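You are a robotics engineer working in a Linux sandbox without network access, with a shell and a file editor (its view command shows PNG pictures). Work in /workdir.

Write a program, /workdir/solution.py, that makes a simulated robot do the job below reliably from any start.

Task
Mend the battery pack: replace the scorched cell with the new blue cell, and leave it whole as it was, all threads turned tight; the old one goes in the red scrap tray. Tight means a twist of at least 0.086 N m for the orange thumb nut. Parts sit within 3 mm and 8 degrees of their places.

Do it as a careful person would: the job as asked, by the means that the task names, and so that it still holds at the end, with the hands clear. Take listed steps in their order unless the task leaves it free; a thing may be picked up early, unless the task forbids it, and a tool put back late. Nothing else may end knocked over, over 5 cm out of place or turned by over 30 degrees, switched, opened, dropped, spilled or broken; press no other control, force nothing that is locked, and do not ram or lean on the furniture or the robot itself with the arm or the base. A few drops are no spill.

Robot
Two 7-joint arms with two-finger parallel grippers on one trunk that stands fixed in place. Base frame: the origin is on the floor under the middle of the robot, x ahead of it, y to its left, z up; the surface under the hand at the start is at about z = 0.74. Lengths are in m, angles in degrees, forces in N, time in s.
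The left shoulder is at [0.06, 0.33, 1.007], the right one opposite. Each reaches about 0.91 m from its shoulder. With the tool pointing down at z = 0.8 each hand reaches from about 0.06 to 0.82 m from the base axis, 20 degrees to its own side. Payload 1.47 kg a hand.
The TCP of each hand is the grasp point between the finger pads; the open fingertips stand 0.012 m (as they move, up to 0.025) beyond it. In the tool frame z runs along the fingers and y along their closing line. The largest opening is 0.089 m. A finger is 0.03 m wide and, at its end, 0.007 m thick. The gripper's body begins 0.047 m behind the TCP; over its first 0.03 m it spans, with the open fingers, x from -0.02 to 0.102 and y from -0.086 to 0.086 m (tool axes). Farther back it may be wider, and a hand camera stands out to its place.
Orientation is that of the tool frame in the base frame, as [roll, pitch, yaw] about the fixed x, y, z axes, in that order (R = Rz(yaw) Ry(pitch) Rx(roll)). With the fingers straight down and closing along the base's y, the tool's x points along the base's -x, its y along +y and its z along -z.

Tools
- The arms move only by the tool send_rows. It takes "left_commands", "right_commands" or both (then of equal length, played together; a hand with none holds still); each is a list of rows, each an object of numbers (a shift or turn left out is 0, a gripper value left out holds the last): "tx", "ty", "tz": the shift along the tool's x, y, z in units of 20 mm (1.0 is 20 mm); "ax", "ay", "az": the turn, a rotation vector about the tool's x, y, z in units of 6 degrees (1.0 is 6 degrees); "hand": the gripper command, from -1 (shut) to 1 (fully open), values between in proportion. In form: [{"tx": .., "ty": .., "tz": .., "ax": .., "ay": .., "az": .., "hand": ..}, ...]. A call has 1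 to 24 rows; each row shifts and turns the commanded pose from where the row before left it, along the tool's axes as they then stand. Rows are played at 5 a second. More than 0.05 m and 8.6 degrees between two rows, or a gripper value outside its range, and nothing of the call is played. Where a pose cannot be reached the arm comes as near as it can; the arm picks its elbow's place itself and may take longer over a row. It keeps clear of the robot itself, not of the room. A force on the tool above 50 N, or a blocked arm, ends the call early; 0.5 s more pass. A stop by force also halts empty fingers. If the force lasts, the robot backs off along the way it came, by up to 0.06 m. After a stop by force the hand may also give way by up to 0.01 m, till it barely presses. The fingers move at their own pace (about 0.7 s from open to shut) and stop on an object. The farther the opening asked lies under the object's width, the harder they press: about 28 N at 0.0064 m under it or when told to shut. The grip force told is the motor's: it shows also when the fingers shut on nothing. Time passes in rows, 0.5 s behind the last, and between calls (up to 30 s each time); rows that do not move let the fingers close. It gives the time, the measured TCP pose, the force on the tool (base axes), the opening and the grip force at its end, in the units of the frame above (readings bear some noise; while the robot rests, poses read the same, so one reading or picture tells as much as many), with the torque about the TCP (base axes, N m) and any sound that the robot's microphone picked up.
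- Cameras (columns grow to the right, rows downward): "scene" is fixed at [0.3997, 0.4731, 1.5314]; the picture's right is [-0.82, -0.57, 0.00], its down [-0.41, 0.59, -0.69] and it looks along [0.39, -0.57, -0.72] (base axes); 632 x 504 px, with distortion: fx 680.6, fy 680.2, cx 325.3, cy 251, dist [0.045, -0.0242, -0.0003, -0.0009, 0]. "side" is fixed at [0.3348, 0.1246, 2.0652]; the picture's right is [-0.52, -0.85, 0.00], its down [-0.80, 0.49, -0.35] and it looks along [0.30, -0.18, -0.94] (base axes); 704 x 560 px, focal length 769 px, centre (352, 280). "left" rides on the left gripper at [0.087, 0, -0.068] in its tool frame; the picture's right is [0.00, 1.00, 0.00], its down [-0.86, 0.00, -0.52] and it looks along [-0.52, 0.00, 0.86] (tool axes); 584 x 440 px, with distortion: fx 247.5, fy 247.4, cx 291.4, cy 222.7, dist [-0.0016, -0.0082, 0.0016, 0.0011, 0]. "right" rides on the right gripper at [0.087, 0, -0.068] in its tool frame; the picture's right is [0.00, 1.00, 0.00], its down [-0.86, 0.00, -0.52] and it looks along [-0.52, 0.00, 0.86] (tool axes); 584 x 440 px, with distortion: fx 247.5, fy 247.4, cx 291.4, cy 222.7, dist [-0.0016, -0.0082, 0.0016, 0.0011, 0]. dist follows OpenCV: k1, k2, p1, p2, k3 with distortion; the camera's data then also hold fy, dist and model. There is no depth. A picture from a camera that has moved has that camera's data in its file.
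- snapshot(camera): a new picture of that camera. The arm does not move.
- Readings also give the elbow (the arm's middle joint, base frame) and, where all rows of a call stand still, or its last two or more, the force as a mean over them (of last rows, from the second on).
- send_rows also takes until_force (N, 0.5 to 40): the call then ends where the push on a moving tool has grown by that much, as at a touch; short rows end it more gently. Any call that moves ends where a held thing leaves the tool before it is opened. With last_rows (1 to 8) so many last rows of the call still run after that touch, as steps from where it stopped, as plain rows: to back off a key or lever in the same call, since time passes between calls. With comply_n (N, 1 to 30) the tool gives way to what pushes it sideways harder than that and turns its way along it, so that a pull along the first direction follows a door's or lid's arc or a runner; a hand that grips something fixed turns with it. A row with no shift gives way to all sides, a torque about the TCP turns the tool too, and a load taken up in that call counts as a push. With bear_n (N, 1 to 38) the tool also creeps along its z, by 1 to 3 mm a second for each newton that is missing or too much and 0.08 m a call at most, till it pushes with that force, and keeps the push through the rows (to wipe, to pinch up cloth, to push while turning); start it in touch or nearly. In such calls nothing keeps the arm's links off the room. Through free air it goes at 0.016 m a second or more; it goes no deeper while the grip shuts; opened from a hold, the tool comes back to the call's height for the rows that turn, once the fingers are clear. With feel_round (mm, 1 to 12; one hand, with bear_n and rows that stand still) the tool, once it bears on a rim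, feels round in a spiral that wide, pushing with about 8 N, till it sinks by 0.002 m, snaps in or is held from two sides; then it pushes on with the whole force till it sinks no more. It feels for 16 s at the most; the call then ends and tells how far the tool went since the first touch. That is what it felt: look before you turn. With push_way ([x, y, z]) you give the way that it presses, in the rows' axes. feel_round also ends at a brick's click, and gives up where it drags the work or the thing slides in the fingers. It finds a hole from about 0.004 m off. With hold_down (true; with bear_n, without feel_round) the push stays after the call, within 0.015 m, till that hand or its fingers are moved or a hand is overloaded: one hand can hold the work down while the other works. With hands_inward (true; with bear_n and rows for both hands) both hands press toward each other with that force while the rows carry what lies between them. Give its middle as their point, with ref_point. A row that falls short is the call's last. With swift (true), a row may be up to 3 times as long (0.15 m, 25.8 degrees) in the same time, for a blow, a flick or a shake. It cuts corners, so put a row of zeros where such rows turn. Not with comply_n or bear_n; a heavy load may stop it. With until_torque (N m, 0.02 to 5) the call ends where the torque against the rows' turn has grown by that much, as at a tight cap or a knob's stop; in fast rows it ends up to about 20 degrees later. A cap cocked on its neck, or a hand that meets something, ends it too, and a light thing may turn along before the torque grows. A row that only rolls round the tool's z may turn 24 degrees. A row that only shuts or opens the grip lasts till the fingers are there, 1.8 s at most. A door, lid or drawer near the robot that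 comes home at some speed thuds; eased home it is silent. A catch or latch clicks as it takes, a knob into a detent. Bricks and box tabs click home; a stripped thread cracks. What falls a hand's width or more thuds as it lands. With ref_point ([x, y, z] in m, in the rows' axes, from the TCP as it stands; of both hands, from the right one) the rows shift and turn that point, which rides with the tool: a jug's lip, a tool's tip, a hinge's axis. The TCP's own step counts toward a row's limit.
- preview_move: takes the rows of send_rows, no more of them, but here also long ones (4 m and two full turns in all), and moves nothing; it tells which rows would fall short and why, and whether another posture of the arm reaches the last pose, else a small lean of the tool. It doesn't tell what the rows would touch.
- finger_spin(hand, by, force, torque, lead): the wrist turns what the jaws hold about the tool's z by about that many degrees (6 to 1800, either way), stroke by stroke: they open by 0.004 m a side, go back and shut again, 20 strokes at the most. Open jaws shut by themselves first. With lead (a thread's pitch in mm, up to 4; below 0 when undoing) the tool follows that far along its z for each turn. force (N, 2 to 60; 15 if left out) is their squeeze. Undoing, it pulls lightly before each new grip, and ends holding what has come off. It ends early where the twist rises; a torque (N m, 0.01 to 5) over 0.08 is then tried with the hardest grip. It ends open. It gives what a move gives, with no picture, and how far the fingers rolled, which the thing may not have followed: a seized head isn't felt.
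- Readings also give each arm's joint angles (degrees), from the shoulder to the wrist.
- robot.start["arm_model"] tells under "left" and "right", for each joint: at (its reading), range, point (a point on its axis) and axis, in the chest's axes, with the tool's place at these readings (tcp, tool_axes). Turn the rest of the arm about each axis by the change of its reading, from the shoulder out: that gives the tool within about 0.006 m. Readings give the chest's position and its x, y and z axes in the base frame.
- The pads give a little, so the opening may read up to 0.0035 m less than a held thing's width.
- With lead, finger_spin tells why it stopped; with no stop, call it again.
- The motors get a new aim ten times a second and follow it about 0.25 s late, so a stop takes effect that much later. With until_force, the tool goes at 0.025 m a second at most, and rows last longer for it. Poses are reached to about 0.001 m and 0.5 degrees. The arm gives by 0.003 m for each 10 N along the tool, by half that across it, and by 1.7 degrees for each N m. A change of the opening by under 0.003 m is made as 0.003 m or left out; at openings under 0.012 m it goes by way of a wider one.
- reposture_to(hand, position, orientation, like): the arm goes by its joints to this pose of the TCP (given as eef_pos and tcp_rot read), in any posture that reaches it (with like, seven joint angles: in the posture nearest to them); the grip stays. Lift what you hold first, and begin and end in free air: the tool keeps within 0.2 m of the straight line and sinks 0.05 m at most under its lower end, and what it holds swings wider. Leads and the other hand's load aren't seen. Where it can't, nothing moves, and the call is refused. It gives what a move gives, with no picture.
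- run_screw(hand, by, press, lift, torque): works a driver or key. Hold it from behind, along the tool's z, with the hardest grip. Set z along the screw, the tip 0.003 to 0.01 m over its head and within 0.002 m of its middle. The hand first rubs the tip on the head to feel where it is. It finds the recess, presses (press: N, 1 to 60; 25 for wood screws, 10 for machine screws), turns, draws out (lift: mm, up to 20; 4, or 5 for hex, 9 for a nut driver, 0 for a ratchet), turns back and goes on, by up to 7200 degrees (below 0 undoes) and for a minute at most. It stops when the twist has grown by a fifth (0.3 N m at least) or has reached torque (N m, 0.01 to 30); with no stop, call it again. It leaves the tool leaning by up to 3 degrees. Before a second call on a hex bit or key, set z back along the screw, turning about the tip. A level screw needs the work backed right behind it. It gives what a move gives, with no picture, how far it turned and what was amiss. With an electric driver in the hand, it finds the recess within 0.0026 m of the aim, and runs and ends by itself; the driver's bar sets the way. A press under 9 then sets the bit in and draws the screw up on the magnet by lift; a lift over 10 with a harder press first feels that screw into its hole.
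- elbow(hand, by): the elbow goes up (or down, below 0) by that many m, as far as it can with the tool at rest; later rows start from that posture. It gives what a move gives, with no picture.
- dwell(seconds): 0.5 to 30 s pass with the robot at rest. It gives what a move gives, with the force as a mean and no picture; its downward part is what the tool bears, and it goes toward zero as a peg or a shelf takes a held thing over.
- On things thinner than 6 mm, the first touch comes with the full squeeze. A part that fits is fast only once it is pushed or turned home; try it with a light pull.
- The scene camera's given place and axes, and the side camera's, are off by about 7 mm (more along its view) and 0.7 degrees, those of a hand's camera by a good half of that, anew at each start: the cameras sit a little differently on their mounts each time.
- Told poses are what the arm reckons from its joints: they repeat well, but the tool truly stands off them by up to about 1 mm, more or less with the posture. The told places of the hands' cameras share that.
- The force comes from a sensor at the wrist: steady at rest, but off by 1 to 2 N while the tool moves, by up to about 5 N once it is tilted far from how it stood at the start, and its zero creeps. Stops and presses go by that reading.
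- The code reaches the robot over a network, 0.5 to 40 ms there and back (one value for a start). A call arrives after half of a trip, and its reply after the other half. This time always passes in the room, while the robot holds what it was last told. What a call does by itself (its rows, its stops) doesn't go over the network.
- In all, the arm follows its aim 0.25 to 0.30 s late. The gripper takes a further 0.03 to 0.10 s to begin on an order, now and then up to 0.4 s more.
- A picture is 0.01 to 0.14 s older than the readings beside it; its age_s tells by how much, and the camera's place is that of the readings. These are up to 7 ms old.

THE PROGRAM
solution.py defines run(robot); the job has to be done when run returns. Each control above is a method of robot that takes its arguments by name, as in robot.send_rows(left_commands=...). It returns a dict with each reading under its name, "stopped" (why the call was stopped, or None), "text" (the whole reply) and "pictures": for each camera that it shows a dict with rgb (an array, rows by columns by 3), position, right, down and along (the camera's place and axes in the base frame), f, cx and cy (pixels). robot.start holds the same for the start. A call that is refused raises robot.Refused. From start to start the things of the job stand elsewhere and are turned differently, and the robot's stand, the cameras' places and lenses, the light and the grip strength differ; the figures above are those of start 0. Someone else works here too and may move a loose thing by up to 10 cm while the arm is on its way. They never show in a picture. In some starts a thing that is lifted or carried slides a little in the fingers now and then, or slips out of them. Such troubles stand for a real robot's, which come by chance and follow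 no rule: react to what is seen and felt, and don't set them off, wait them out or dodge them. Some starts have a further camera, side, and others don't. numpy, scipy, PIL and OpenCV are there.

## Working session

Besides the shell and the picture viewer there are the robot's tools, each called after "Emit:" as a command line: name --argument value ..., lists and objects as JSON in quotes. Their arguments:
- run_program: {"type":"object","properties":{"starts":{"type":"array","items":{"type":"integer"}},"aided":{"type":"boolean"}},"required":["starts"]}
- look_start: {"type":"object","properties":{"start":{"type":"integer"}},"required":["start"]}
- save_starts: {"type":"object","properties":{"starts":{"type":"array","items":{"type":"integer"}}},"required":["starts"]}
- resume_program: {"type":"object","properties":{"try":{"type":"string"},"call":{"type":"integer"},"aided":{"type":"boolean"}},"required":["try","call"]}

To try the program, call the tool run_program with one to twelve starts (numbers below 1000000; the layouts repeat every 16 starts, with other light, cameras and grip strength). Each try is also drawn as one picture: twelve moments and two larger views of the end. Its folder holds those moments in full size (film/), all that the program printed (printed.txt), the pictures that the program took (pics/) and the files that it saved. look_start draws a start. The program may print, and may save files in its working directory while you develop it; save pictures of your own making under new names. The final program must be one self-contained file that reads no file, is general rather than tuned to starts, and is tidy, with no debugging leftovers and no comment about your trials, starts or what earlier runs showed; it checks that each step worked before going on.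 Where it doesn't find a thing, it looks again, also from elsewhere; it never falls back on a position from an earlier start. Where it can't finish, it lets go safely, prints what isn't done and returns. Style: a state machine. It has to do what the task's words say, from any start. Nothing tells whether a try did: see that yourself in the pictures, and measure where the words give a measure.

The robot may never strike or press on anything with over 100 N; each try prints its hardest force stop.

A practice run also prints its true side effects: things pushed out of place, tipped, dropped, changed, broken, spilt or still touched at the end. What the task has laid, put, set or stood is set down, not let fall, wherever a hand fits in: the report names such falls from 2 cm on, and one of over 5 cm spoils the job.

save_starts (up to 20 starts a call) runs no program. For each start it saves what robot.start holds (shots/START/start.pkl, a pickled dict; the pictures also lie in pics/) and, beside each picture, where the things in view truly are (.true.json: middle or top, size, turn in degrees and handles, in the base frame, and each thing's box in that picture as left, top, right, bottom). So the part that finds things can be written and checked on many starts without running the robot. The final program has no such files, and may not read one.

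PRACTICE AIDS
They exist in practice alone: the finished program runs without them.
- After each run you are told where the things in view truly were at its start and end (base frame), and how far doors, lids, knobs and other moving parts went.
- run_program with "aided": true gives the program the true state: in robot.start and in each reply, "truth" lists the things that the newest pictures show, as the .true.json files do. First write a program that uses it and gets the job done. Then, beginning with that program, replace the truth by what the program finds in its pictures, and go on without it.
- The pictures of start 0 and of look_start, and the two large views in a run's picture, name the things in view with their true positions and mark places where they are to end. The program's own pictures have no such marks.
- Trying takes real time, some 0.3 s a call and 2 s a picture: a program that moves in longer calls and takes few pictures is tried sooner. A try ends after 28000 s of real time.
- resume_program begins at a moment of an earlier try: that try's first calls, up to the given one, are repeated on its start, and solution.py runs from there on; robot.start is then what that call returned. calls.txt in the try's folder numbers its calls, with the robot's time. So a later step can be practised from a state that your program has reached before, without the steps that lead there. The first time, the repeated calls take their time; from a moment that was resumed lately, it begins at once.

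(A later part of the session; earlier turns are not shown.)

Emit:
run_program --starts '[17,22,21]' --aided true

```text
start 17: the program ran to its end; ended at 815 s after 485 calls; force stops 0; side effects: none; picture: runs/028_start17/film.png
truly, at the start (base frame, m): cell holder middle [0.535, -0.096, 0.795], turned -56.0 degrees; blue cell middle [0.641, 0.099, 0.776], turned -23.0 degrees; pack cover middle [0.535, -0.096, 0.796], turned -56.0 degrees; orange thumb nut middle [0.497, -0.041, 0.846], turned -56.0 degrees; orange thumb nut middle [0.572, -0.151, 0.846], turned -56.0 degrees; red scrap tray top [0.662, -0.282, 0.744], turned -122.0 degrees; pack parts tray middle [0.657, 0.184, 0.748], turned -91.0 degrees; red scrap tray middle [0.662, -0.282, 0.752], turned -122.0 degrees
truly, at the end (base frame, m): cell holder middle [0.534, -0.097, 0.795], turned -55.0 degrees; blue cell middle [0.508, -0.06, 0.788], turned -55.0 degrees; blue cell middle [0.521, -0.078, 0.788], turned -55.0 degrees; blue cell middle [0.534, -0.097, 0.788], turned -55.0 degrees; blue cell middle [0.641, 0.099, 0.776], turned -23.0 degrees; blue cell middle [0.561, -0.135, 0.788], turned -55.0 degrees; contact board middle [0.429, -0.27, 0.745], turned -62.0 degrees; pack cover middle [0.425, -0.1, 0.78], turned 138.0 degrees; orange thumb nut middle [0.383, -0.191, 0.75], turned -162.0 degrees; orange thumb nut middle [0.4, -0.272, 0.75], turned -166.0 degrees; scorched cell middle [0.547, -0.116, 0.788], turned -55.0 degrees; red scrap tray top [0.662, -0.282, 0.744], turned -122.0 degrees
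Setback while lifting the cover off: the cover slipped out of the fingers.
Setback while standing a part up again: the cover slipped out of the fingers.
Setback while lifting the contact board off: the contact board slipped out of the fingers.
Setback while standing a part up again: the contact board isn't between the fingers.
Setback while standing a part up again: the contact board isn't between the fingers.
Setback while standing a part up again: the contact board isn't between the fingers.
Setback while standing a part up again: the contact board isn't between the fingers.
Setback while standing a part up again: the contact board isn't between the fingers.
Setback while standing a part up again: the contact board isn't between the fingers.
Setback while standing a part up again: the contact board isn't between the fingers.
Not done: lifting the contact board off; finding the scorched cell; putting the scorched cell in the scrap tray; fitting the new cell; refitting the contact board; refitting the cover; putting the thumb nuts back on; tightening the thumb nuts; checking the mended pack.
calls [485, 114]

start 22: the program ran to its end; ended at 599 s after 377 calls; force stops 0; side effects: bp dead was dropped, not set down; picture: runs/028_start22/film.png
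truly, at the start (base frame, m): cell holder middle [0.571, -0.032, 0.795], turned -128.0 degrees; blue cell middle [0.675, 0.17, 0.776], turned 161.0 degrees; pack cover middle [0.571, -0.032, 0.796], turned -128.0 degrees; orange thumb nut middle [0.612, 0.021, 0.846], turned -128.0 degrees; orange thumb nut middle [0.529, -0.084, 0.846], turned -128.0 degrees; red scrap tray top [0.677, -0.228, 0.744], turned -111.0 degrees; red scrap tray middle [0.677, -0.228, 0.752], turned -111.0 degrees; pack parts tray middle [0.648, 0.209, 0.748], turned -97.0 degrees
truly, at the end (base frame, m): cell holder middle [0.571, -0.033, 0.795], turned -128.0 degrees; blue cell middle [0.599, 0.003, 0.788], turned -128.0 degrees; blue cell middle [0.585, -0.015, 0.788], turned -128.0 degrees; blue cell middle [0.571, -0.033, 0.788], turned -128.0 degrees; blue cell middle [0.675, 0.17, 0.776], turned 161.0 degrees; blue cell middle [0.542, -0.069, 0.788], turned -128.0 degrees; contact board middle [0.4, -0.224, 0.745], turned -25.0 degrees; pack cover middle [0.416, 0.16, 0.78], turned -155.0 degrees; orange thumb nut middle [0.415, 0.064, 0.75], turned -125.0 degrees; orange thumb nut middle [0.417, -0.145, 0.75], turned -136.0 degrees; scorched cell middle [0.557, -0.051, 0.788], turned -128.0 degrees; red scrap tray top [0.677, -0.228, 0.744], turned -111.0 degrees
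Setback while lifting the cover off: the cover slipped out of the fingers.
Setback while lifting the contact board off: the contact board slipped out of the fingers.
Setback while putting the scorched cell in the scrap tray: the scorched cell slipped out of the fingers.
Setback while standing a part up again: the right hand didn't get where it was sent.
Setback while standing a part up again: the right hand didn't get where it was sent.
Setback while standing a part up again: the right hand didn't get where it was sent.
Setback while standing a part up again: the right hand didn't get where it was sent.
Setback while standing a part up again: the right hand didn't get where it was sent.
Setback while standing a part up again: the right hand didn't get where it was sent.
Setback while standing a part up again: the right hand didn't get where it was sent.
Not done: putting the scorched cell in the scrap tray; fitting the new cell; refitting the contact board; refitting the cover; putting the thumb nuts back on; tightening the thumb nuts; checking the mended pack.
calls [377, 72]

start 21: the program ran to its end; ended at 712 s after 411 calls; force stops 0; side effects: none; picture: runs/028_start21/film.png
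truly, at the start (base frame, m): cell holder middle [0.655, 0.03, 0.795], turned -76.0 degrees; blue cell middle [0.659, 0.298, 0.776], turned 66.0 degrees; pack cover middle [0.655, 0.03, 0.796], turned -76.0 degrees; orange thumb nut middle [0.638, 0.095, 0.846], turned -76.0 degrees; orange thumb nut middle [0.671, -0.035, 0.846], turned -76.0 degrees; red scrap tray top [0.699, -0.167, 0.744], turned -95.0 degrees; red scrap tray middle [0.699, -0.167, 0.752], turned -95.0 degrees
truly, at the end (base frame, m): cell holder middle [0.654, 0.028, 0.795], turned -76.0 degrees; blue cell middle [0.643, 0.073, 0.788], turned -76.0 degrees; blue cell middle [0.649, 0.051, 0.788], turned -76.0 degrees; blue cell middle [0.655, 0.028, 0.788], turned -75.0 degrees; blue cell middle [0.659, 0.298, 0.776], turned 66.0 degrees; blue cell middle [0.666, -0.016, 0.788], turned -75.0 degrees; contact board middle [0.655, 0.029, 0.826], turned -75.0 degrees; pack cover middle [0.609, -0.044, 0.769], turned -76.0 degrees; orange thumb nut middle [0.511, 0.128, 0.75], turned -73.0 degrees; orange thumb nut middle [0.513, -0.065, 0.75], turned 160.0 degrees; scorched cell middle [0.66, 0.006, 0.788], turned -76.0 degrees; red scrap tray top [0.706, -0.168, 0.744], turned -100.0 degrees
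Setback while lifting the cover off: the cover slipped out of the fingers.
Setback while standing a part up again: the cover can't be got between the fingers.
Setback while standing a part up again: the cover can't be got between the fingers.
Setback while standing a part up again: the cover can't be got between the fingers.
Setback while standing a part up again: the cover can't be got between the fingers.
Setback while standing a part up again: the cover can't be got between the fingers.
Setback while standing a part up again: the cover can't be got between the fingers.
Setback while standing a part up again: the cover can't be got between the fingers.
Not done: lifting the cover off; lifting the contact board off; finding the scorched cell; putting the scorched cell in the scrap tray; fitting the new cell; refitting the contact board; refitting the cover; putting the thumb nuts back on; tightening the thumb nuts; checking the mended pack.
calls [411, 94]
```

```bash
cd /workdir; ls; ls runs | tail -20; wc -l src/*; cat src/a_geometry.py
```

```text
build.sh
dev
pics
runs
shots
solution.py
src
start0
tmp
022_start11
023_start11
024_start11
025_start14
025_start15
025_start16
025_start19
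026_start16
026_start17
026_start18
026_start20
026_start21
026_start22
026_start23
026_start24
027_start17
027_start22
028_start17
028_start21
028_start22
  261 src/a_geometry.py
  365 src/b_vision.py
  166 src/c_arm.py
  670 src/d_job.py
  285 src/e_fsm.py
 1747 total
"""Mend a battery pack: swap its scorched cell for the new one and close the pack again.

A state machine undoes the two thumb nuts, parks nuts, cover and contact board on the table,
stands the scorched cell in the scrap tray, fits the new cell and builds the pack up again.
Every part is found with the hand cameras, by fitting its known outline to colour edges, and
is looked at again just before it is gripped and just before it is set in place. A part that
slips away or falls over is searched for, picked up as it lies and stood up again.

Lengths are in metres, angles in degrees; poses are 4 x 4 matrices in the base frame.
"""
from collections import Counter, namedtuple
from dataclasses import dataclass
from enum import Enum, auto
from itertools import product

import cv2
import numpy as np
from scipy.ndimage import uniform_filter
from scipy.spatial import ConvexHull
from scipy.spatial.transform import Rotation

# ------------------------------------------------------------------------------ dimensions

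TABLE = 0.74
TRAY_FLOOR = 0.004          # both trays' floors, above the table
CARRY_LEVEL = 0.874         # whatever travels stays above this height, clear of the nuts
SEARCH_HEIGHT = 1.0         # of the TCP, clear of a part however it has landed
WORK_AREA = ((0.24, 0.94), (-0.56, 0.56))
SIDE_LIMIT = 0.50           # the hands keep within this of the middle, clear of the walls

# The pack, from the middle of its foot; x runs along the row of cells.
PLATE_TOP = 0.016
STUD_X = 0.067
STUD_TOP = 0.111
SOCKETS_X = (-0.046, -0.023, 0.0, 0.023, 0.046)
THREAD_LENGTH = 0.005
THREAD_PITCH = 0.0008

MAX_OPENING = 0.0889
PAD_MIDDLE = 0.013          # beyond the TCP, of the part of the pads that grips
MAX_STRETCH = 0.636         # shoulder to wrist, with the elbow still a little bent
MIN_STRETCH = 0.26          # and with the forearm still clear of the upper arm

# -------------------------------------------------------------------------------- geometry

UP = np.array([0.0, 0.0, 1.0])
RANDOM = np.random.default_rng(0)

Box = namedtuple("Box", "pose low high colour", defaults=(None,))
Piece = namedtuple("Piece", "points colour coloured_up_to", defaults=(np.inf,))


def frame(position=(0.0, 0.0, 0.0), axes=np.eye(3)):
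    pose = np.eye(4)
    pose[:3, :3], pose[:3, 3] = axes, position
    return pose


def turn(axis, angle):
    return frame(axes=Rotation.from_euler(axis, angle, degrees=True).as_matrix())


def raised(pose, height):
    return frame((0.0, 0.0, height)) @ pose


def at_height(pose, height):
    return raised(pose, height - pose[2, 3])


def nudged(pose, twist, pivot=None):
    """The pose shifted and turned (radians) in a pivot's frame, or else about its own origin."""
    pivot = frame(pose[:3, 3]) if pivot is None else pivot
    change = frame(twist[:3], Rotation.from_rotvec(twist[3:]).as_matrix())
    return pivot @ change @ inverse(pivot) @ pose


def transform(pose, points):
    return np.asarray(points) @ pose[:3, :3].T + pose[:3, 3]


def inverse(pose):
    return np.linalg.inv(pose)


def apart(a, b):
    """Level distance between two poses."""
    return float(np.linalg.norm(a[:2, 3] - b[:2, 3]))


def angle_between(a, b):
    return float(np.degrees(Rotation.from_matrix(a[:3, :3].T @ b[:3, :3]).magnitude()))


def yaw_of(pose):
    return float(np.degrees(np.arctan2(pose[1, 0], pose[0, 0])))


def tilt_of(pose):
    return float(np.degrees(np.arccos(np.clip(pose[2, 2], -1.0, 1.0))))


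def hand_pose(position, heading, pitch=0.0, roll=0.0):
    """Fingers down, the camera's side towards `heading` and lifted by `pitch`."""
    return frame(position) @ turn("z", heading) @ turn("x", 180.0 + roll) @ turn("y", pitch)


def prism(length, width, bottom, top, corner=0.0):
    """Corner points of an upright prism with rounded corners."""
    angles = np.radians(np.arange(3.75, 360.0, 7.5) if corner else [45.0, 135.0, 225.0, 315.0])
    cos, sin = np.cos(angles), np.sin(angles)
    ring = np.c_[np.sign(cos) * (length / 2 - corner) + corner * cos,
                 np.sign(sin) * (width / 2 - corner) + corner * sin]
    return np.vstack([np.c_[ring, np.full(len(ring), z)] for z in sorted({bottom, top})])


def rod(diameter, bottom, top):
    return prism(diameter, diameter, bottom, top, diameter / 2)


def lattice(xs, ys, zs):
    return np.stack(np.meshgrid(xs, ys, zs, indexing="ij"), axis=-1).reshape(-1, 3)


def block(length, width, bottom, top, x=0.0, colour=None):
    return Box(np.eye(4), np.array([x - length / 2, -width / 2, bottom]),
               np.array([x + length / 2, width / 2, top]), colour)


def placed(pose, boxes):
    return [box._replace(pose=pose @ box.pose) for box in boxes]


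def corners(boxes, margin=0.0):
    return np.vstack([transform(box.pose, lattice(*zip(box.low - margin, box.high + margin)))
                      for box in boxes])


def box_points(box, spacing=(0.006, 0.006, 0.012)):
    """Points spread through a box."""
    return transform(box.pose, lattice(*(np.linspace(low, high, int((high - low) / step) + 2)
                                         for low, high, step in zip(box.low, box.high, spacing))))


def box_distance(box, points):
    local = transform(inverse(box.pose), points)
    return np.linalg.norm(np.maximum(np.maximum(box.low - local, local - box.high), 0.0), axis=1)


def fingertip(opening):
    """How far the fingertips stand beyond the TCP; they swing on links."""
    return float(np.sqrt(0.055 ** 2 - (opening / 2 - 0.009) ** 2) - 0.030)


def hand_boxes(opening, front=0.11):
    """The fingers, their links and the palm, in the tool frame; the camera is at the front."""
    inner, tip = opening / 2, fingertip(opening)
    half = [((-0.015, inner, -0.05), (0.015, inner + 0.007, tip)),
            ((-0.015, inner, -0.05), (0.015, inner + 0.015, tip - 0.013)),
            ((-0.021, inner, -0.07), (0.021, inner + 0.032, tip - 0.038)),
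            ((-0.021, 0.010, -0.07), (0.021, 0.086, -0.036))]
    palm = [((-0.022, -0.09, -0.077), (front, 0.09, -0.047)), ((-0.045, -0.09, -0.25), (front, 0.09, -0.077))]
    return [Box(turn("z", side), np.array(low), np.array(high))
            for side, boxes in ((0.0, half + palm), (180.0, half)) for low, high in boxes]


def clearance(tool, opening, obstacles):
    """The least distance from the hand to a set of points."""
    near = obstacles[np.linalg.norm(obstacles - tool[:3, 3], axis=1) < 0.25]
    return min(box_distance(box, near).min(initial=0.1) for box in placed(tool, hand_boxes(opening)))


# ---------------------------------------------------------------------------------- things

class Place(Enum):
    PACK = auto()       # on its seat in the pack
    TABLE = auto()      # upright on the table or in the parts tray
    SCRAP = auto()
    HAND = auto()
    ASKEW = auto()      # found, but toppled, perched on something or hemmed in
    LOST = auto()


@dataclass(eq=False)
class Thing:
    """A thing's shape, from the middle of its foot, and what is known of where it is."""

    name: str
    length: float
    width: float
    height: float
    pieces: list                # convex pieces whose outlines show while it stands
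    body: np.ndarray = None     # corners of the part that the fingers grip, if not of its box
    rest: np.ndarray = None     # and of what stands out from that
    marks: np.ndarray = None    # light spots on its skin that tell its top from its foot
    grip_height: float = None   # of the TCP above the foot
    opening: float = None       # of the fingers on the way to it
    play: tuple = (0.0, 0.0)    # how far it may shift along and pitch (radians) in the fingers
    seat: np.ndarray = None     # its pose in the holder's frame
    place: Place = Place.TABLE
    pose: np.ndarray = None

    def __post_init__(self):
        self.colour = self.pieces[0].colour
        self.round = self.length == self.width
        self.boxes = [block(self.length, self.width, 0.0, self.height, colour=self.colour)]
        self.body = corners(self.boxes) if self.body is None else self.body
        self.points = self.body if self.rest is None else np.vstack([self.body, self.rest])
        self.middle = self.body.mean(axis=0)


def make_holder():
    holder = Thing("cell holder", 0.172, 0.072, PLATE_TOP,
                   [Piece(prism(0.172, 0.072, 0.013, PLATE_TOP, 0.0145), "orange")])
    holder.boxes += [block(0.021, 0.021, PLATE_TOP, 0.081, x, "blue") for x in SOCKETS_X]
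    holder.boxes += [block(0.005, 0.005, PLATE_TOP, STUD_TOP, x) for x in (-STUD_X, STUD_X)]
    return holder


def make_nut(x):
    head, collar = rod(0.0179, 0.0083, 0.0194), rod(0.0085, 0.0003, 0.0003)
    return Thing("thumb nut", 0.0179, 0.0179, 0.020, [Piece(np.vstack([head, collar]), "orange")],
                 body=head, rest=collar, grip_height=0.030, opening=0.034,
                 seat=frame((x, 0.0, 0.096)), place=Place.PACK)


def make_cover():
    lettering = lattice(np.linspace(-0.036, 0.036, 37), (-0.0195, 0.0195), np.linspace(0.048, 0.057, 6))
    return Thing("cover", 0.156, 0.039, 0.080,
                 [Piece(prism(0.156, 0.039, 0.080, 0.080), "dark"), Piece(prism(0.156, 0.039, 0.0, 0.080), None)],
                 marks=lettering, grip_height=0.074, opening=0.062, play=(0.002, 0.08),
                 seat=frame((0.0, 0.0, PLATE_TOP)), place=Place.PACK)


def make_board():
    return Thing("contact board", 0.148, 0.026, 0.010, [Piece(prism(0.148, 0.026, 0.009, 0.010), "green")],
                 marks=lattice(SOCKETS_X, (-0.002, 0.002), [0.010]), grip_height=0.027, opening=0.046,
                 play=(0.002, 0.08), seat=frame((0.0, 0.0, 0.081)), place=Place.PACK)


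def make_cell(name, pieces):
    white_ring = np.vstack([rod(0.0184, z, z) for z in np.linspace(0.052, 0.059, 5)])
    return Thing(name, 0.0184, 0.0184, 0.065, pieces, body=rod(0.0184, 0.0, 0.064), marks=white_ring,
                 grip_height=0.064, opening=0.040, play=(0.0, 0.03))


def make_new_cell():
    return make_cell("new cell", [Piece(rod(0.0182, 0.0005, 0.0635), "blue", 0.046),
                                  Piece(rod(0.0146, 0.064, 0.064), "grey")])


def make_old_cell():
    return make_cell("scorched cell", [Piece(rod(0.0182, 0.0005, 0.0635), "brown")])


def make_scrap_tray():
    shell = np.vstack([prism(0.112, 0.082, 0.001, 0.001, 0.010), prism(0.119, 0.089, 0.02, 0.0235, 0.011)])
    tray = Thing("scrap tray", 0.120, 0.090, 0.024, [Piece(shell, "red")])
    tray.boxes = [Box(turn("z", side), np.array(low), np.array([0.060, 0.045, 0.024]), "red")
                  for side in (0.0, 180.0) for low in ((0.057, -0.045, 0.0), (-0.060, 0.042, 0.0))]
    return tray
```

```bash
cd /workdir; cat src/b_vision.py
```

```text
# ---------------------------------------------------------------------------------- vision

MAT_COLOUR = np.array([120.0, 155.0, 185.0], np.float32)    # pictures are balanced to this
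MAP_STEP = 0.002
EDGE_NOISE = 0.6                                            # pixels

# The mix of red, green and blue that falls across an outline; any change counts for the rest.
EDGE_SIGNAL = {"orange": (1.0, 0.0, -1.0), "red": (1.0, -0.8, 0.0), "green": (-0.6, 1.0, -0.45),
               "blue": (-1.4, 0.0, 1.0), "grey": (1.0, 0.0, 0.0)}

# How far a fit may move a pose: shifts along, then turns (radians) about, x, y and z.
ON_TABLE = np.array([0.05, 0.05, 1e-4, 1e-4, 1e-4, 0.3])
MOUNT_SLACK = np.array([0.006, 0.006, 0.006, 0.01, 0.01, 0.01])
POSTURE_SLACK = np.array([0.0004, 0.0004, 0.0004, 0.0006, 0.0006, 0.0006])


def colour_masks(image):
    red, green, blue = (image[..., i] + 2.0 for i in range(3))
    bright, cool = np.maximum(np.maximum(red, green), blue), np.log(blue / red)
    warm = (green > 0.46 * red) & (green < 1.06 * red)
    masks = {
        "orange": warm & (((red - blue > 70) & (cool < -0.3)) | ((red > 35) & (cool < -0.9))),
        "red": (red > 45) & (green <= 0.46 * red) & (blue < 0.55 * red),
        "green": (green > 1.3 * red) & (green > 1.15 * blue) & (green > 25),
        "blue": (cool > 0.66) & (green > 1.4 * red) & (blue > 0.95 * green) & (blue > 35),
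        "mat": (cool >= 0.26) & (cool <= 0.66) & (blue > green) & (bright > 78),
        "grey": np.abs(cool) < 0.3,
    }
    plain = ~(masks["orange"] | masks["red"] | masks["green"] | masks["blue"] | masks["mat"])
    masks["brown"] = plain & (cool < -0.1) & (bright < 150)
    masks["dark"] = plain & (cool >= -0.3) & (bright < 165)
    masks["warm"] = (cool < -0.12) & ~masks["red"]
    return masks


def filled(mask):
    """The convex hulls of a mask's patches, which takes in labels, pads and end caps."""
    closed = cv2.morphologyEx(mask.astype(np.uint8), cv2.MORPH_CLOSE, np.ones((5, 5), np.uint8))
    for contour in cv2.findContours(closed, cv2.RETR_EXTERNAL, cv2.CHAIN_APPROX_SIMPLE)[0]:
        cv2.fillConvexPoly(closed, cv2.convexHull(contour), 1)
    return closed > 0


def sample(image, pixels):
    """Interpolated values at a two-dimensional array of pixels."""
    return cv2.remap(image.astype(np.float32, copy=False), pixels.astype(np.float32), None,
                     cv2.INTER_LINEAR)


class View:
    """A hand camera's picture, undistorted and balanced, with the pose it was taken from."""

    def __init__(self, picture, tool, opening, mount):
        self.tool, self.mount = tool, mount
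        self.focal = np.array([picture["f"], picture.get("fy", picture["f"])])
        self.centre = np.array([picture["cx"], picture["cy"]])
        matrix = np.vstack([np.c_[np.diag(self.focal), self.centre], [0.0, 0.0, 1.0]])
        rgb = cv2.undistort(np.ascontiguousarray(picture["rgb"]), matrix,
                            np.array(picture.get("dist", np.zeros(5)), float))
        image = cv2.GaussianBlur(rgb.astype(np.float32), (0, 0), 0.7)
        self.image = image * (MAT_COLOUR / self.mat_colour(image))
        self.patches = colour_masks(self.image)
        self.masks = {colour: filled(mask) if colour in ("red", "green", "blue") else mask
                      for colour, mask in self.patches.items()}
        self.hand = placed(tool, hand_boxes(opening, front=0.04))

    @staticmethod
    def mat_colour(image):
        pixels = image[::4, ::4].reshape(-1, 3)
        red, green, blue = pixels.T
        bluish = (blue > 1.12 * red) & (green > 1.05 * red) & (blue > 60)
        return np.median(pixels[bluish], axis=0) if bluish.sum() > 200 else MAT_COLOUR

    @property
    def camera(self):
        return self.tool @ self.mount

    def project(self, points, camera=None):
        local = transform(inverse(self.camera if camera is None else camera), points)
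        return local[:, :2] / np.maximum(local[:, 2:], 0.005) * self.focal + self.centre

    def sees(self, points, blockers=(), margin=0.0015):
        """Which points lie in the picture with neither the hand nor a blocker before them."""
        pixels = self.project(points)
        seen = np.all((pixels > 8) & (pixels < np.array(self.image.shape[1::-1]) - 9), axis=1)
        for box in [*self.hand, *blockers]:
            into = inverse(box.pose)
            eye = transform(into, self.camera[:3, 3])
            ray = transform(into, points[seen]) - eye + 1e-12
            a, b = (box.low - margin - eye) / ray, (box.high + margin - eye) / ray
            enter, leave = np.minimum(a, b).max(axis=1), np.maximum(a, b).min(axis=1)
            seen[seen] = (enter > leave) | (enter > 1.0) | (leave < 0.0)
        return seen

    def values(self, image, points):
        return sample(image, self.project(points)[None])[0]


def outline(view, camera, points, step=2.0):
    """Points along the silhouette of a convex body, with their outward normals in the picture."""
    pixels = view.project(points, camera).clip(-2000.0, 2500.0)
    first = cv2.convexHull(pixels.astype(np.float32), returnPoints=False)[:, 0]
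    second = np.roll(first, -1)
    sides = pixels[second] - pixels[first]
    lengths = np.linalg.norm(sides, axis=1) + 1e-9
    ends = np.r_[0.0, np.cumsum(lengths)]
    along = np.arange(0.0, ends[-1], step)
    side = np.searchsorted(ends, along, "right") - 1
    share = ((along - ends[side]) / lengths[side])[:, None]
    normals = np.c_[sides[side, 1], -sides[side, 0]] / lengths[side, None]
    return points[first[side]] * (1 - share) + points[second[side]] * share, normals


def edge_offsets(view, pixels, normals, colour, reach):
    """How far along each normal the colour ends, in pixels; NaN where it has no such edge."""
    steps = np.arange(-reach - 4.0, reach + 4.1, 0.5)
    lines = pixels[:, None] + steps[None, :, None] * normals[:, None]
    profile = sample(view.image, lines)
    change = profile[:, 6:-8] - profile[:, 8:-6]
    slope = change @ EDGE_SIGNAL[colour] if colour in EDGE_SIGNAL else np.linalg.norm(change, axis=2)
    before, peak, after, steps = slope[:, :-2], slope[:, 1:-1], slope[:, 2:], steps[8:-8]
    edge = (peak > 5.0) & (peak >= before) & (peak >= after)
    if colour is not None:
        coloured = sample(view.masks[colour], lines) > 0.5
        edge &= coloured[:, :-16] | coloured[:, 3:-13]
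        if colour not in ("grey", "dark", "green"):     # top faces, whose flanks look alike
            edge &= ~coloured[:, 13:-3]
    offsets = steps + 0.25 * (before - after) / np.minimum(before - 2 * peak + after, -1e-6)
    best = np.argmax(edge * peak * np.exp(-0.5 * (steps / reach) ** 2), axis=1)
    return np.where(edge, offsets, np.nan)[np.arange(len(pixels)), best]


def measure(view, camera, pieces, pose, blockers, reach):
    """Visible outline points, their offsets from the picture's edges, how a shift of each point
    changes its offset, and the share of the outline that is visible."""
    found, total = [], 0
    for piece in pieces:
        points, normals = outline(view, camera, transform(pose, piece.points))
        coloured = transform(inverse(pose), points)[:, 2] < piece.coloured_up_to
        seen = coloured & view.sees(points, blockers)
        total += coloured.sum()
        if seen.any():
            points, normals = points[seen], normals[seen]
            offsets = edge_offsets(view, view.project(points, camera), normals, piece.colour, reach)
            local, scaled = transform(inverse(camera), points), normals * view.focal
            slope = np.c_[scaled, -(scaled * local[:, :2]).sum(axis=1) / local[:, 2]] / local[:, 2:]
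            found.append((points, offsets, slope @ camera[:3, :3].T))
    if not found:
        return np.zeros((0, 3)), np.zeros(0), np.zeros((0, 3)), 0.0
    points, offsets, slopes = (np.concatenate(column) for column in zip(*found))
    return points, offsets, slopes, len(points) / total


class Fit(namedtuple("Fit", "pose mount support visible")):
    """A fitted pose; `support` is the share of visible outline that lies on an edge in most
    views, and `visible` the share of the outline that the best view shows."""

    def holds(self, support=0.6, visible=0.2):
        return self.support >= support and self.visible >= visible


def fit(views, pieces, pose, slack, blockers=lambda pose, view: (), reach=8.0, pivot=None,
        calibrate=False):
    """Fit a pose, and with `calibrate` the camera's mount too, to the edges in the views."""
    spread = np.r_[slack, MOUNT_SLACK if calibrate else np.full(6, 1e-7),
                   np.tile(POSTURE_SLACK, len(views))]
    prior = np.diag((EDGE_NOISE / spread) ** 2)
    state = np.zeros(len(spread))
    pivot = frame(pose[:3, 3]) if pivot is None else pivot

    def lever(points, slopes, about, along):
        return np.c_[slopes @ along, np.cross(points - about[:3, 3], slopes) @ along]

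    for span in [*np.round(np.geomspace(reach, 2.0, 5)), 2.0]:
        trial = nudged(pose, state[:6], pivot)
        jacobians, gaps, support, visible = [], [], [], []
        for i, view in enumerate(views):
            own = slice(12 + 6 * i, 18 + 6 * i)
            tool = nudged(view.tool, state[own])
            camera = tool @ nudged(view.mount, state[6:12])
            points, offsets, slopes, share = measure(view, camera, pieces, trial,
                                                     blockers(trial, view), span)
            if share > 0.08:
                support.append(np.mean(np.abs(offsets) < 0.9))
            visible.append(share)
            good = np.isfinite(offsets)
            points, slopes = points[good], slopes[good]
            jacobian = np.zeros((len(points), len(state)))
            jacobian[:, :6] = lever(points, slopes, pivot @ frame(state[:3]), pivot[:3, :3])
            jacobian[:, 6:12] = -lever(points, slopes, camera, tool[:3, :3])
            jacobian[:, own] = -lever(points, slopes, tool, np.eye(3))
            jacobians.append(jacobian)
            gaps.append(offsets[good])
        jacobian, gap, step = np.vstack(jacobians), np.concatenate(gaps), np.zeros(len(state))
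        for width in np.geomspace(span, max(0.35, span / 6), 6):
            weighted = jacobian.T / (1 + ((gap - jacobian @ step) / width) ** 2)
            step = np.linalg.solve(weighted @ jacobian + prior, weighted @ gap - prior @ state)
        state += step
    return Fit(nudged(pose, state[:6], pivot), nudged(views[0].mount, state[6:12]),
               sorted(support)[len(support) // 3] if support else 0.0, max(visible))


def map_grid(area):
    xs, ys = (np.arange(low, high, MAP_STEP) for low, high in area)
    return np.stack(np.meshgrid(xs, ys, indexing="ij"), axis=-1)


def evidence(view, scores, grid, height, blockers):
    """A picture of scores laid onto a level plane; 0 where the plane can't be seen."""
    points = np.c_[grid.reshape(-1, 2), np.full(grid[..., 0].size, height)]
    pixels = view.project(points).reshape(grid.shape).clip(-10.0, 2000.0)
    return sample(scores, pixels) * view.sees(points, blockers).reshape(grid.shape[:2])


def footprint_kernel(length, width, yaw, is_round, rim=0.006):
    """Weights that reward a footprint full of evidence and a rim free of it."""
    half = int((np.hypot(length, width) / 2 + 2 * rim) / MAP_STEP)
    offsets = np.moveaxis(np.mgrid[-half:half + 1, -half:half + 1], 0, -1) * MAP_STEP
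    local = offsets @ turn("z", yaw)[:2, :2]
    if is_round:
        outside = np.linalg.norm(local, axis=-1) - width / 2
    else:
        outside = (np.abs(local) - (length / 2, width / 2)).max(axis=-1)
    body, around = outside < 0.0, (outside > MAP_STEP) & (outside < MAP_STEP + rim)
    return (body / body.sum() - 0.7 * around / around.sum()).astype(np.float32)


def guesses(view, thing, area, blockers, count=10):
    """The likeliest poses of an upright thing on the table, from its colour seen from above."""
    body = thing.pieces[0]
    mask = view.masks[body.colour]
    scores = np.where(mask, 1.0, -1.0)
    if len(thing.boxes) > 1:        # the holder's plate may lie behind its own load
        scores[~mask & ~view.masks["mat"]] = 0.0
    grid = map_grid(area)
    bottom, top = body.points[:, 2].min(), min(body.points[:, 2].max(), body.coloured_up_to)
    plan = np.minimum(*(evidence(view, scores, grid, TABLE + bottom + share * (top - bottom), blockers)
                        for share in (0.15, 0.85)))
    yaws = [0.0] if thing.round else np.arange(-180.0, 0.0, 5.0)
    match = np.stack([cv2.filter2D(plan, -1, footprint_kernel(thing.length, thing.width, yaw, thing.round))
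                      for yaw in yaws])
    best, poses = match.max(axis=0), []
    while len(poses) < count and best.max() > 0.4:
        i, j = np.unravel_index(best.argmax(), best.shape)
        poses.append(frame((*grid[i, j], TABLE)) @ turn("z", yaws[match[:, i, j].argmax()]))
        best[np.linalg.norm(grid - grid[i, j], axis=-1) < max(0.02, 0.6 * thing.length)] = 0.0
    return poses



class Silhouettes:
    """Finds a thing in any attitude, by matching its silhouette to its colour in several views."""

    def __init__(self, views, thing, known):
        self.views, self.thing, self.known = views, thing, known
        self.charts = [self.chart(view) for view in views]
        facets = thing.points[ConvexHull(thing.points).simplices]
        normals = np.cross(facets[:, 1] - facets[:, 0], facets[:, 2] - facets[:, 0])
        areas = np.linalg.norm(normals, axis=1)
        chosen = np.searchsorted(np.cumsum(areas), (np.arange(400) + 0.5) / 400 * areas.sum())
        self.skin = np.einsum("nk,nkd->nd", RANDOM.dirichlet((1, 1, 1), 400), facets[chosen]) - thing.middle
        self.normals = normals[chosen] / areas[chosen, None]

    def chart(self, view):
        """1 where the colour shows, -1 where not, 0 where a known thing may hide or mimic it."""
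        colour = self.thing.colour
        mask = view.patches["warm" if colour in ("orange", "brown") else colour]

        def zone(box, margin):
            pixels = view.project(corners([box], margin)).clip(-2000, 2500).round().astype(np.int32)
            return cv2.fillConvexPoly(np.zeros(mask.shape, np.uint8), cv2.convexHull(pixels), 1) > 0

        rays = (np.argwhere(np.ones(mask.shape))[:, ::-1] - view.centre) / view.focal
        open_view = view.sees(transform(view.camera, 0.2 * np.c_[rays, np.ones(len(rays))]))
        open_view, covered, mimicked = open_view.reshape(mask.shape), *np.zeros((2, *mask.shape), bool)
        for box in sorted(self.known, key=lambda box: corners([box])[:, 2].max()):
            covered |= zone(box, 0.002)
            if box.colour == colour or {box.colour, colour} == {"orange", "brown"}:
                mimicked |= zone(box, 0.0025)
            else:
                mimicked &= ~zone(box, -0.002)
        speckless = cv2.morphologyEx((mask & open_view & ~mimicked).astype(np.uint8), cv2.MORPH_OPEN, np.ones((3, 3)))
        chart = np.where(filled(speckless), 1.0, np.where(covered | ~open_view, 0.0, -1.0))
        return cv2.GaussianBlur(chart.astype(np.float32), (0, 0), 0.8)

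    def overlap(self, middles, axes):
        """For many poses at once, the charts' sum over the silhouettes, and their size."""
        score, size = 0.0, 0.0
        for view, chart in zip(self.views, self.charts):
            into = inverse(view.camera)
            turned = (into[:3, :3] @ axes).transpose(0, 2, 1)
            local = self.skin @ turned + transform(into, middles)[:, None]
            weights = np.abs((self.normals @ turned * local).sum(axis=2)) / np.linalg.norm(local, axis=2) ** 3
            pixels = local[..., :2] / np.maximum(local[..., 2:], 0.005) * view.focal + view.centre
            score = score + (sample(chart, pixels.clip(-10.0, 2000.0)) * weights).sum(axis=1)
            size = size + weights.sum(axis=1)
        return score, size

    def agreement(self, pose, scale=1.0):
        """From -1, where the views rule a pose out, to 1."""
        score, size = self.overlap(transform(pose, [self.thing.middle]), scale * pose[None, :3, :3])
        return float(score[0] / size[0])

    def seeds(self, near, radius, count):
        """Points where the views agree on a patch of the colour, nearer ones preferred."""
        ticks = [np.arange(max(low, middle - radius), min(high, middle + radius), 0.004)
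                 for middle, (low, high) in zip(near, ((0.18, 0.94), WORK_AREA[1]))]
        ticks.append(TABLE + np.arange(0.005, 0.16, 0.008))
        points, shape = lattice(*ticks), [len(tick) for tick in ticks]
        votes = sum(sample(chart, view.project(points).reshape(shape[0], -1, 2).clip(-10.0, 2000.0))
                    for view, chart in zip(self.views, self.charts)).reshape(shape)
        inner, outer = (uniform_filter(votes, (size, size, 1))
                        for size in np.round(np.array([0.5, 3.0]) * self.thing.width / 0.004))
        merit = (inner - 0.5 * outer).ravel() - 3.0 * np.linalg.norm(points[:, :2] - near[:2], axis=1)
        merit[inner.ravel() < 0.8] = -np.inf
        reach = max(self.thing.length, self.thing.height) / 2 + 0.008
        afloat = np.isfinite(merit) & (points[:, 2] > TABLE + reach)
        afloat[afloat] = np.min([box_distance(box, points[afloat]) for box in self.known], axis=0) > reach
        merit[afloat] = -np.inf
        for _ in range(count):
            if np.isfinite(merit.max()):
                seed = points[merit.argmax()]
                merit[np.linalg.norm(points[:, :2] - seed[:2], axis=1) < 0.5 * self.thing.length + 0.02] = -np.inf
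                yield seed

    def best_pose(self, seed):
        """Evolve a crowd of random poses round a point towards the one that overlaps best."""
        extent = max(self.thing.length, self.thing.height)
        square = Rotation.create_group("O")[RANDOM.integers(24, size=2000)]
        axes = (Rotation.from_rotvec(RANDOM.uniform(-np.pi, np.pi, (2000, 1)) * UP) * square).as_matrix()
        middles = seed + RANDOM.normal(0.0, 0.25 * extent, (2000, 3))
        middles[:, 2] = np.maximum(middles[:, 2], TABLE + 0.005)
        best = np.argsort(-self.overlap(middles, axes)[0])[:30]
        for spread in np.geomspace(0.3, 0.02, 30):
            scale = spread * np.tile(np.arange(16) / 15, len(best))[:, None]
            middles = np.repeat(middles[best], 16, axis=0) + RANDOM.normal(0.0, 0.4 * extent * scale, (len(scale), 3))
            axes = (Rotation.from_rotvec(RANDOM.normal(0.0, scale, (len(scale), 3))).as_matrix()
                    @ np.repeat(axes[best], 16, axis=0))
            scores = self.overlap(middles, axes)[0].reshape(-1, 16)
            best = scores.argmax(axis=1) + 16 * np.arange(len(scores))
            best = best[np.argsort(-scores.max(axis=1))[:max(4, len(best) - 1)]]
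        return frame(middles[best[0]], axes[best[0]]) @ frame(-self.thing.middle)

    def brightness(self, pose, points, normals):
        """The red values of the points on the thing's skin that face the cameras."""
        values, points, normals = [np.zeros(0)], transform(pose, points), normals @ pose[:3, :3].T
        for view in self.views:
            rays = view.camera[:3, 3] - points
            seen = (rays * normals).sum(axis=1) > 0.3 * np.linalg.norm(rays, axis=1)
            seen &= view.sees(points, self.known, margin=-0.002)
            if seen.any():
                values.append(view.values(view.image[..., 0], points[seen]))
        return np.concatenate(values)

    def marks_show(self, pose):
        """Positive if the marks are light where a pose has them, negative if not, 0 if hidden."""
        thing = self.thing
        faces = ConvexHull(thing.body).equations

        def lit(points):
            return self.brightness(pose, points, faces[(points @ faces[:, :3].T + faces[:, 3]).argmax(axis=1), :3])

        marks, body = lit(thing.marks), lit(self.skin + thing.middle)
        return float(np.mean(marks) / np.median(body) - 1.3) if len(marks) and len(body) else 0.0
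```

```bash
cd /workdir; cat src/c_arm.py
```

```text
# ------------------------------------------------------------------------------------ arms

class Setback(Exception):
    """A step didn't work; the state machine may try it again."""


class Arm:
    """One arm with its gripper and camera.

    Headings are counted so that the wrist stays within its range: times `sign`, they run from
    the camera facing the robot, round the inner side, to the camera facing the robot again.
    """

    HEADINGS = (-162.0, 138.0)

    def __init__(self, robot, side):
        self.robot, self.side = robot, side
        self.sign = 1.0 if side == "left" else -1.0
        self.reading = robot.start
        self.shoulder = np.add(robot.start["chest position"], robot.start["arm_model"][side]["point"][0])
        self.aim = self.pose
        picture = robot.start["pictures"][side]
        axes = Rotation.from_matrix(np.column_stack([picture[k] for k in ("right", "down", "along")]))
        self.mount = inverse(self.pose) @ frame(picture["position"], axes.as_matrix())
        self.calibrated = False
        self.held = None
        self.grasp = None       # the held thing's pose in the tool frame
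        self.top = UP           # the side of it, in its own frame, that is up when it's set down
        self.span = 0.0         # the fingers' opening on it

    def read(self, name):
        return self.reading[f"{self.side}_{name}"]

    @property
    def pose(self):
        return frame(self.read("eef_pos"),
                     Rotation.from_euler("xyz", self.read("tcp_rot"), degrees=True).as_matrix())

    @property
    def opening(self):
        return self.read("gripper_width")

    def carry_height(self, pose):
        """The TCP height at which the hand, turned as at `pose`, passes over everything."""
        points = corners(hand_boxes(0.018))
        if self.held is not None:
            points = np.vstack([points, transform(self.grasp, self.held.points)])
        return CARRY_LEVEL - (points @ pose[2, :3]).min()

    def heading(self, pose):
        angle = self.sign * np.degrees(np.arctan2(pose[0, 1], -pose[1, 1]))
        return self.sign * ((angle + 195.0) % 360.0 - 195.0)

    def stretch(self, pose):
        """The distance from shoulder to wrist that a pose needs at the least."""
        offset = pose[:3, 3] - 0.247 * pose[:3, 2] - self.shoulder
        axial = offset @ pose[:3, 2]
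        return float(np.hypot(axial, np.linalg.norm(offset - axial * pose[:3, 2]) - 0.076))

    def reaches(self, pose, stretch=MAX_STRETCH):
        low, high = self.HEADINGS
        return low <= self.sign * self.heading(pose) <= high and MIN_STRETCH <= self.stretch(pose) <= stretch

    def drawn_in(self, pose):
        """The pose, brought towards the shoulder until it is within reach."""
        inward = np.r_[(self.shoulder - pose[:3, 3])[:2], 0.0]
        step = frame(0.002 * inward / np.linalg.norm(inward))
        for _ in range(300):
            if self.stretch(pose) <= MAX_STRETCH + 0.004:
                break
            pose = step @ pose
        return pose

    def look(self):
        picture = self.robot.snapshot(camera=self.side)["pictures"][self.side]
        return View(picture, self.pose, self.opening, self.mount)

    def play(self, rows, **options):
        """Send rows; returns why they were stopped, or None."""
        for first in range(0, len(rows), 24):
            self.reading = self.robot.send_rows(
                **{f"{self.side}_commands": rows[first:first + 24]}, **options)
            if self.reading["stopped"]:
                break
        self.aim = self.pose
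        if self.held is not None and self.opening < self.span - 0.006:
            lost, self.held = self.held, None
            lost.place, lost.pose = Place.LOST, self.pose @ self.grasp
            raise Setback(f"the {lost.name} slipped out of the fingers")
        return self.reading["stopped"]

    def rows_to(self, goal, step):
        first, last = self.heading(self.aim), self.heading(goal)
        lean = Rotation.from_matrix([(turn("z", -first) @ self.aim)[:3, :3], (turn("z", -last) @ goal)[:3, :3]])
        change = (lean[0].inv() * lean[1]).as_rotvec()
        shift = goal[:3, 3] - self.aim[:3, 3]
        count = int(max(np.linalg.norm(shift) / step,
                        (abs(last - first) + np.degrees(np.linalg.norm(change))) / 8.0)) + 1
        rows, before = [], self.aim
        for share in np.arange(1, count + 1) / count:
            after = (frame(self.aim[:3, 3] + share * shift) @ turn("z", first + share * (last - first))
                     @ frame(axes=(lean[0] * Rotation.from_rotvec(share * change)).as_matrix()))
            delta = inverse(before) @ after
            values = np.r_[delta[:3, 3] / 0.02, Rotation.from_matrix(delta[:3, :3]).as_rotvec(degrees=True) / 6]
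            rows.append(dict(zip(("tx", "ty", "tz", "ax", "ay", "az"), values.tolist())))
            before = after
        return rows

    def move(self, goal, step=0.035):
        """Go straight to a pose through free air."""
        stopped = self.play(self.rows_to(goal, step) + [{"tx": 0.0}])
        error = np.linalg.norm(self.pose[:3, 3] - goal[:3, 3])
        if stopped or error > 0.008 or angle_between(self.pose, goal) > 3.0:
            raise Setback(f"the {self.side} hand didn't get where it was sent")
        if error < 0.0012:
            self.aim = frame(goal[:3, 3] + 0.4 * (self.pose[:3, 3] - goal[:3, 3]), self.pose[:3, :3])

    def feel(self, goal, force, step=0.004):
        """Go straight towards a pose until something resists; returns whether it did."""
        return bool(self.play(self.rows_to(goal, step) + [{"tx": 0.0}], until_force=force))

    def rise_to(self, height):
        if self.pose[2, 3] < height - 0.002:
            self.move(self.drawn_in(at_height(self.pose, height)), step=0.025)

    def travel(self, goal):
        """Go up to the carrying height, across, and down to a pose."""
        height = max(self.carry_height(self.pose), self.carry_height(goal))
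        self.rise_to(height)
        if abs(self.read("joint angles")[4]) > 20.0 and apart(self.pose, goal) > 0.05:
            self.lift_elbow()
        if goal[2, 3] < height - 0.002:
            self.move(self.drawn_in(at_height(goal, height)))
        self.move(goal, step=0.025)

    def lift_elbow(self):
        """The elbow drifts outwards as the wrist turns, which takes the shoulder to its limit."""
        self.reading = self.robot.elbow(hand=self.side, by=0.3)
        self.aim = self.pose

    def roll(self, angle, feed=0.0):
        """Turn about the tool's axis, clockwise from above, and sink by `feed` on the way."""
        count = int(np.ceil(abs(angle) / 23.9))
        self.play([{"az": angle / count / 6, "tz": feed / count / 0.02}] * count)

    def twist_after(self, angle):
        """Turn a little and read the twist at rest, where the sensor is steady."""
        self.play([{"az": angle / 6}, {"az": 0.0}, {"az": 0.0}])
        return self.read("moment")[2]

    def fingers(self, opening):
        aim = self.aim
        self.play([{"hand": float(np.clip(2 * opening / MAX_OPENING - 1, -1.0, 1.0))}])
        if np.linalg.norm(aim[:3, 3] - self.pose[:3, 3]) < 0.001:
            self.aim = aim

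    def stand_by(self):
        """Wait beside the work. Going there by the joints keeps the elbow in, clear of the walls."""
        position, heading = (0.33, 0.33 * self.sign, 1.06), -150.0
        if apart(self.pose, frame(position)) > 0.02:
            self.rise_to(0.98)
            self.reading = self.robot.reposture_to(
                hand=self.side, position=list(position), orientation=[180.0, 0.0, heading * self.sign],
                like=[0.0, -35.0, 0.0, 135.0, 0.0, 80.0, heading])
            self.aim = self.pose
```

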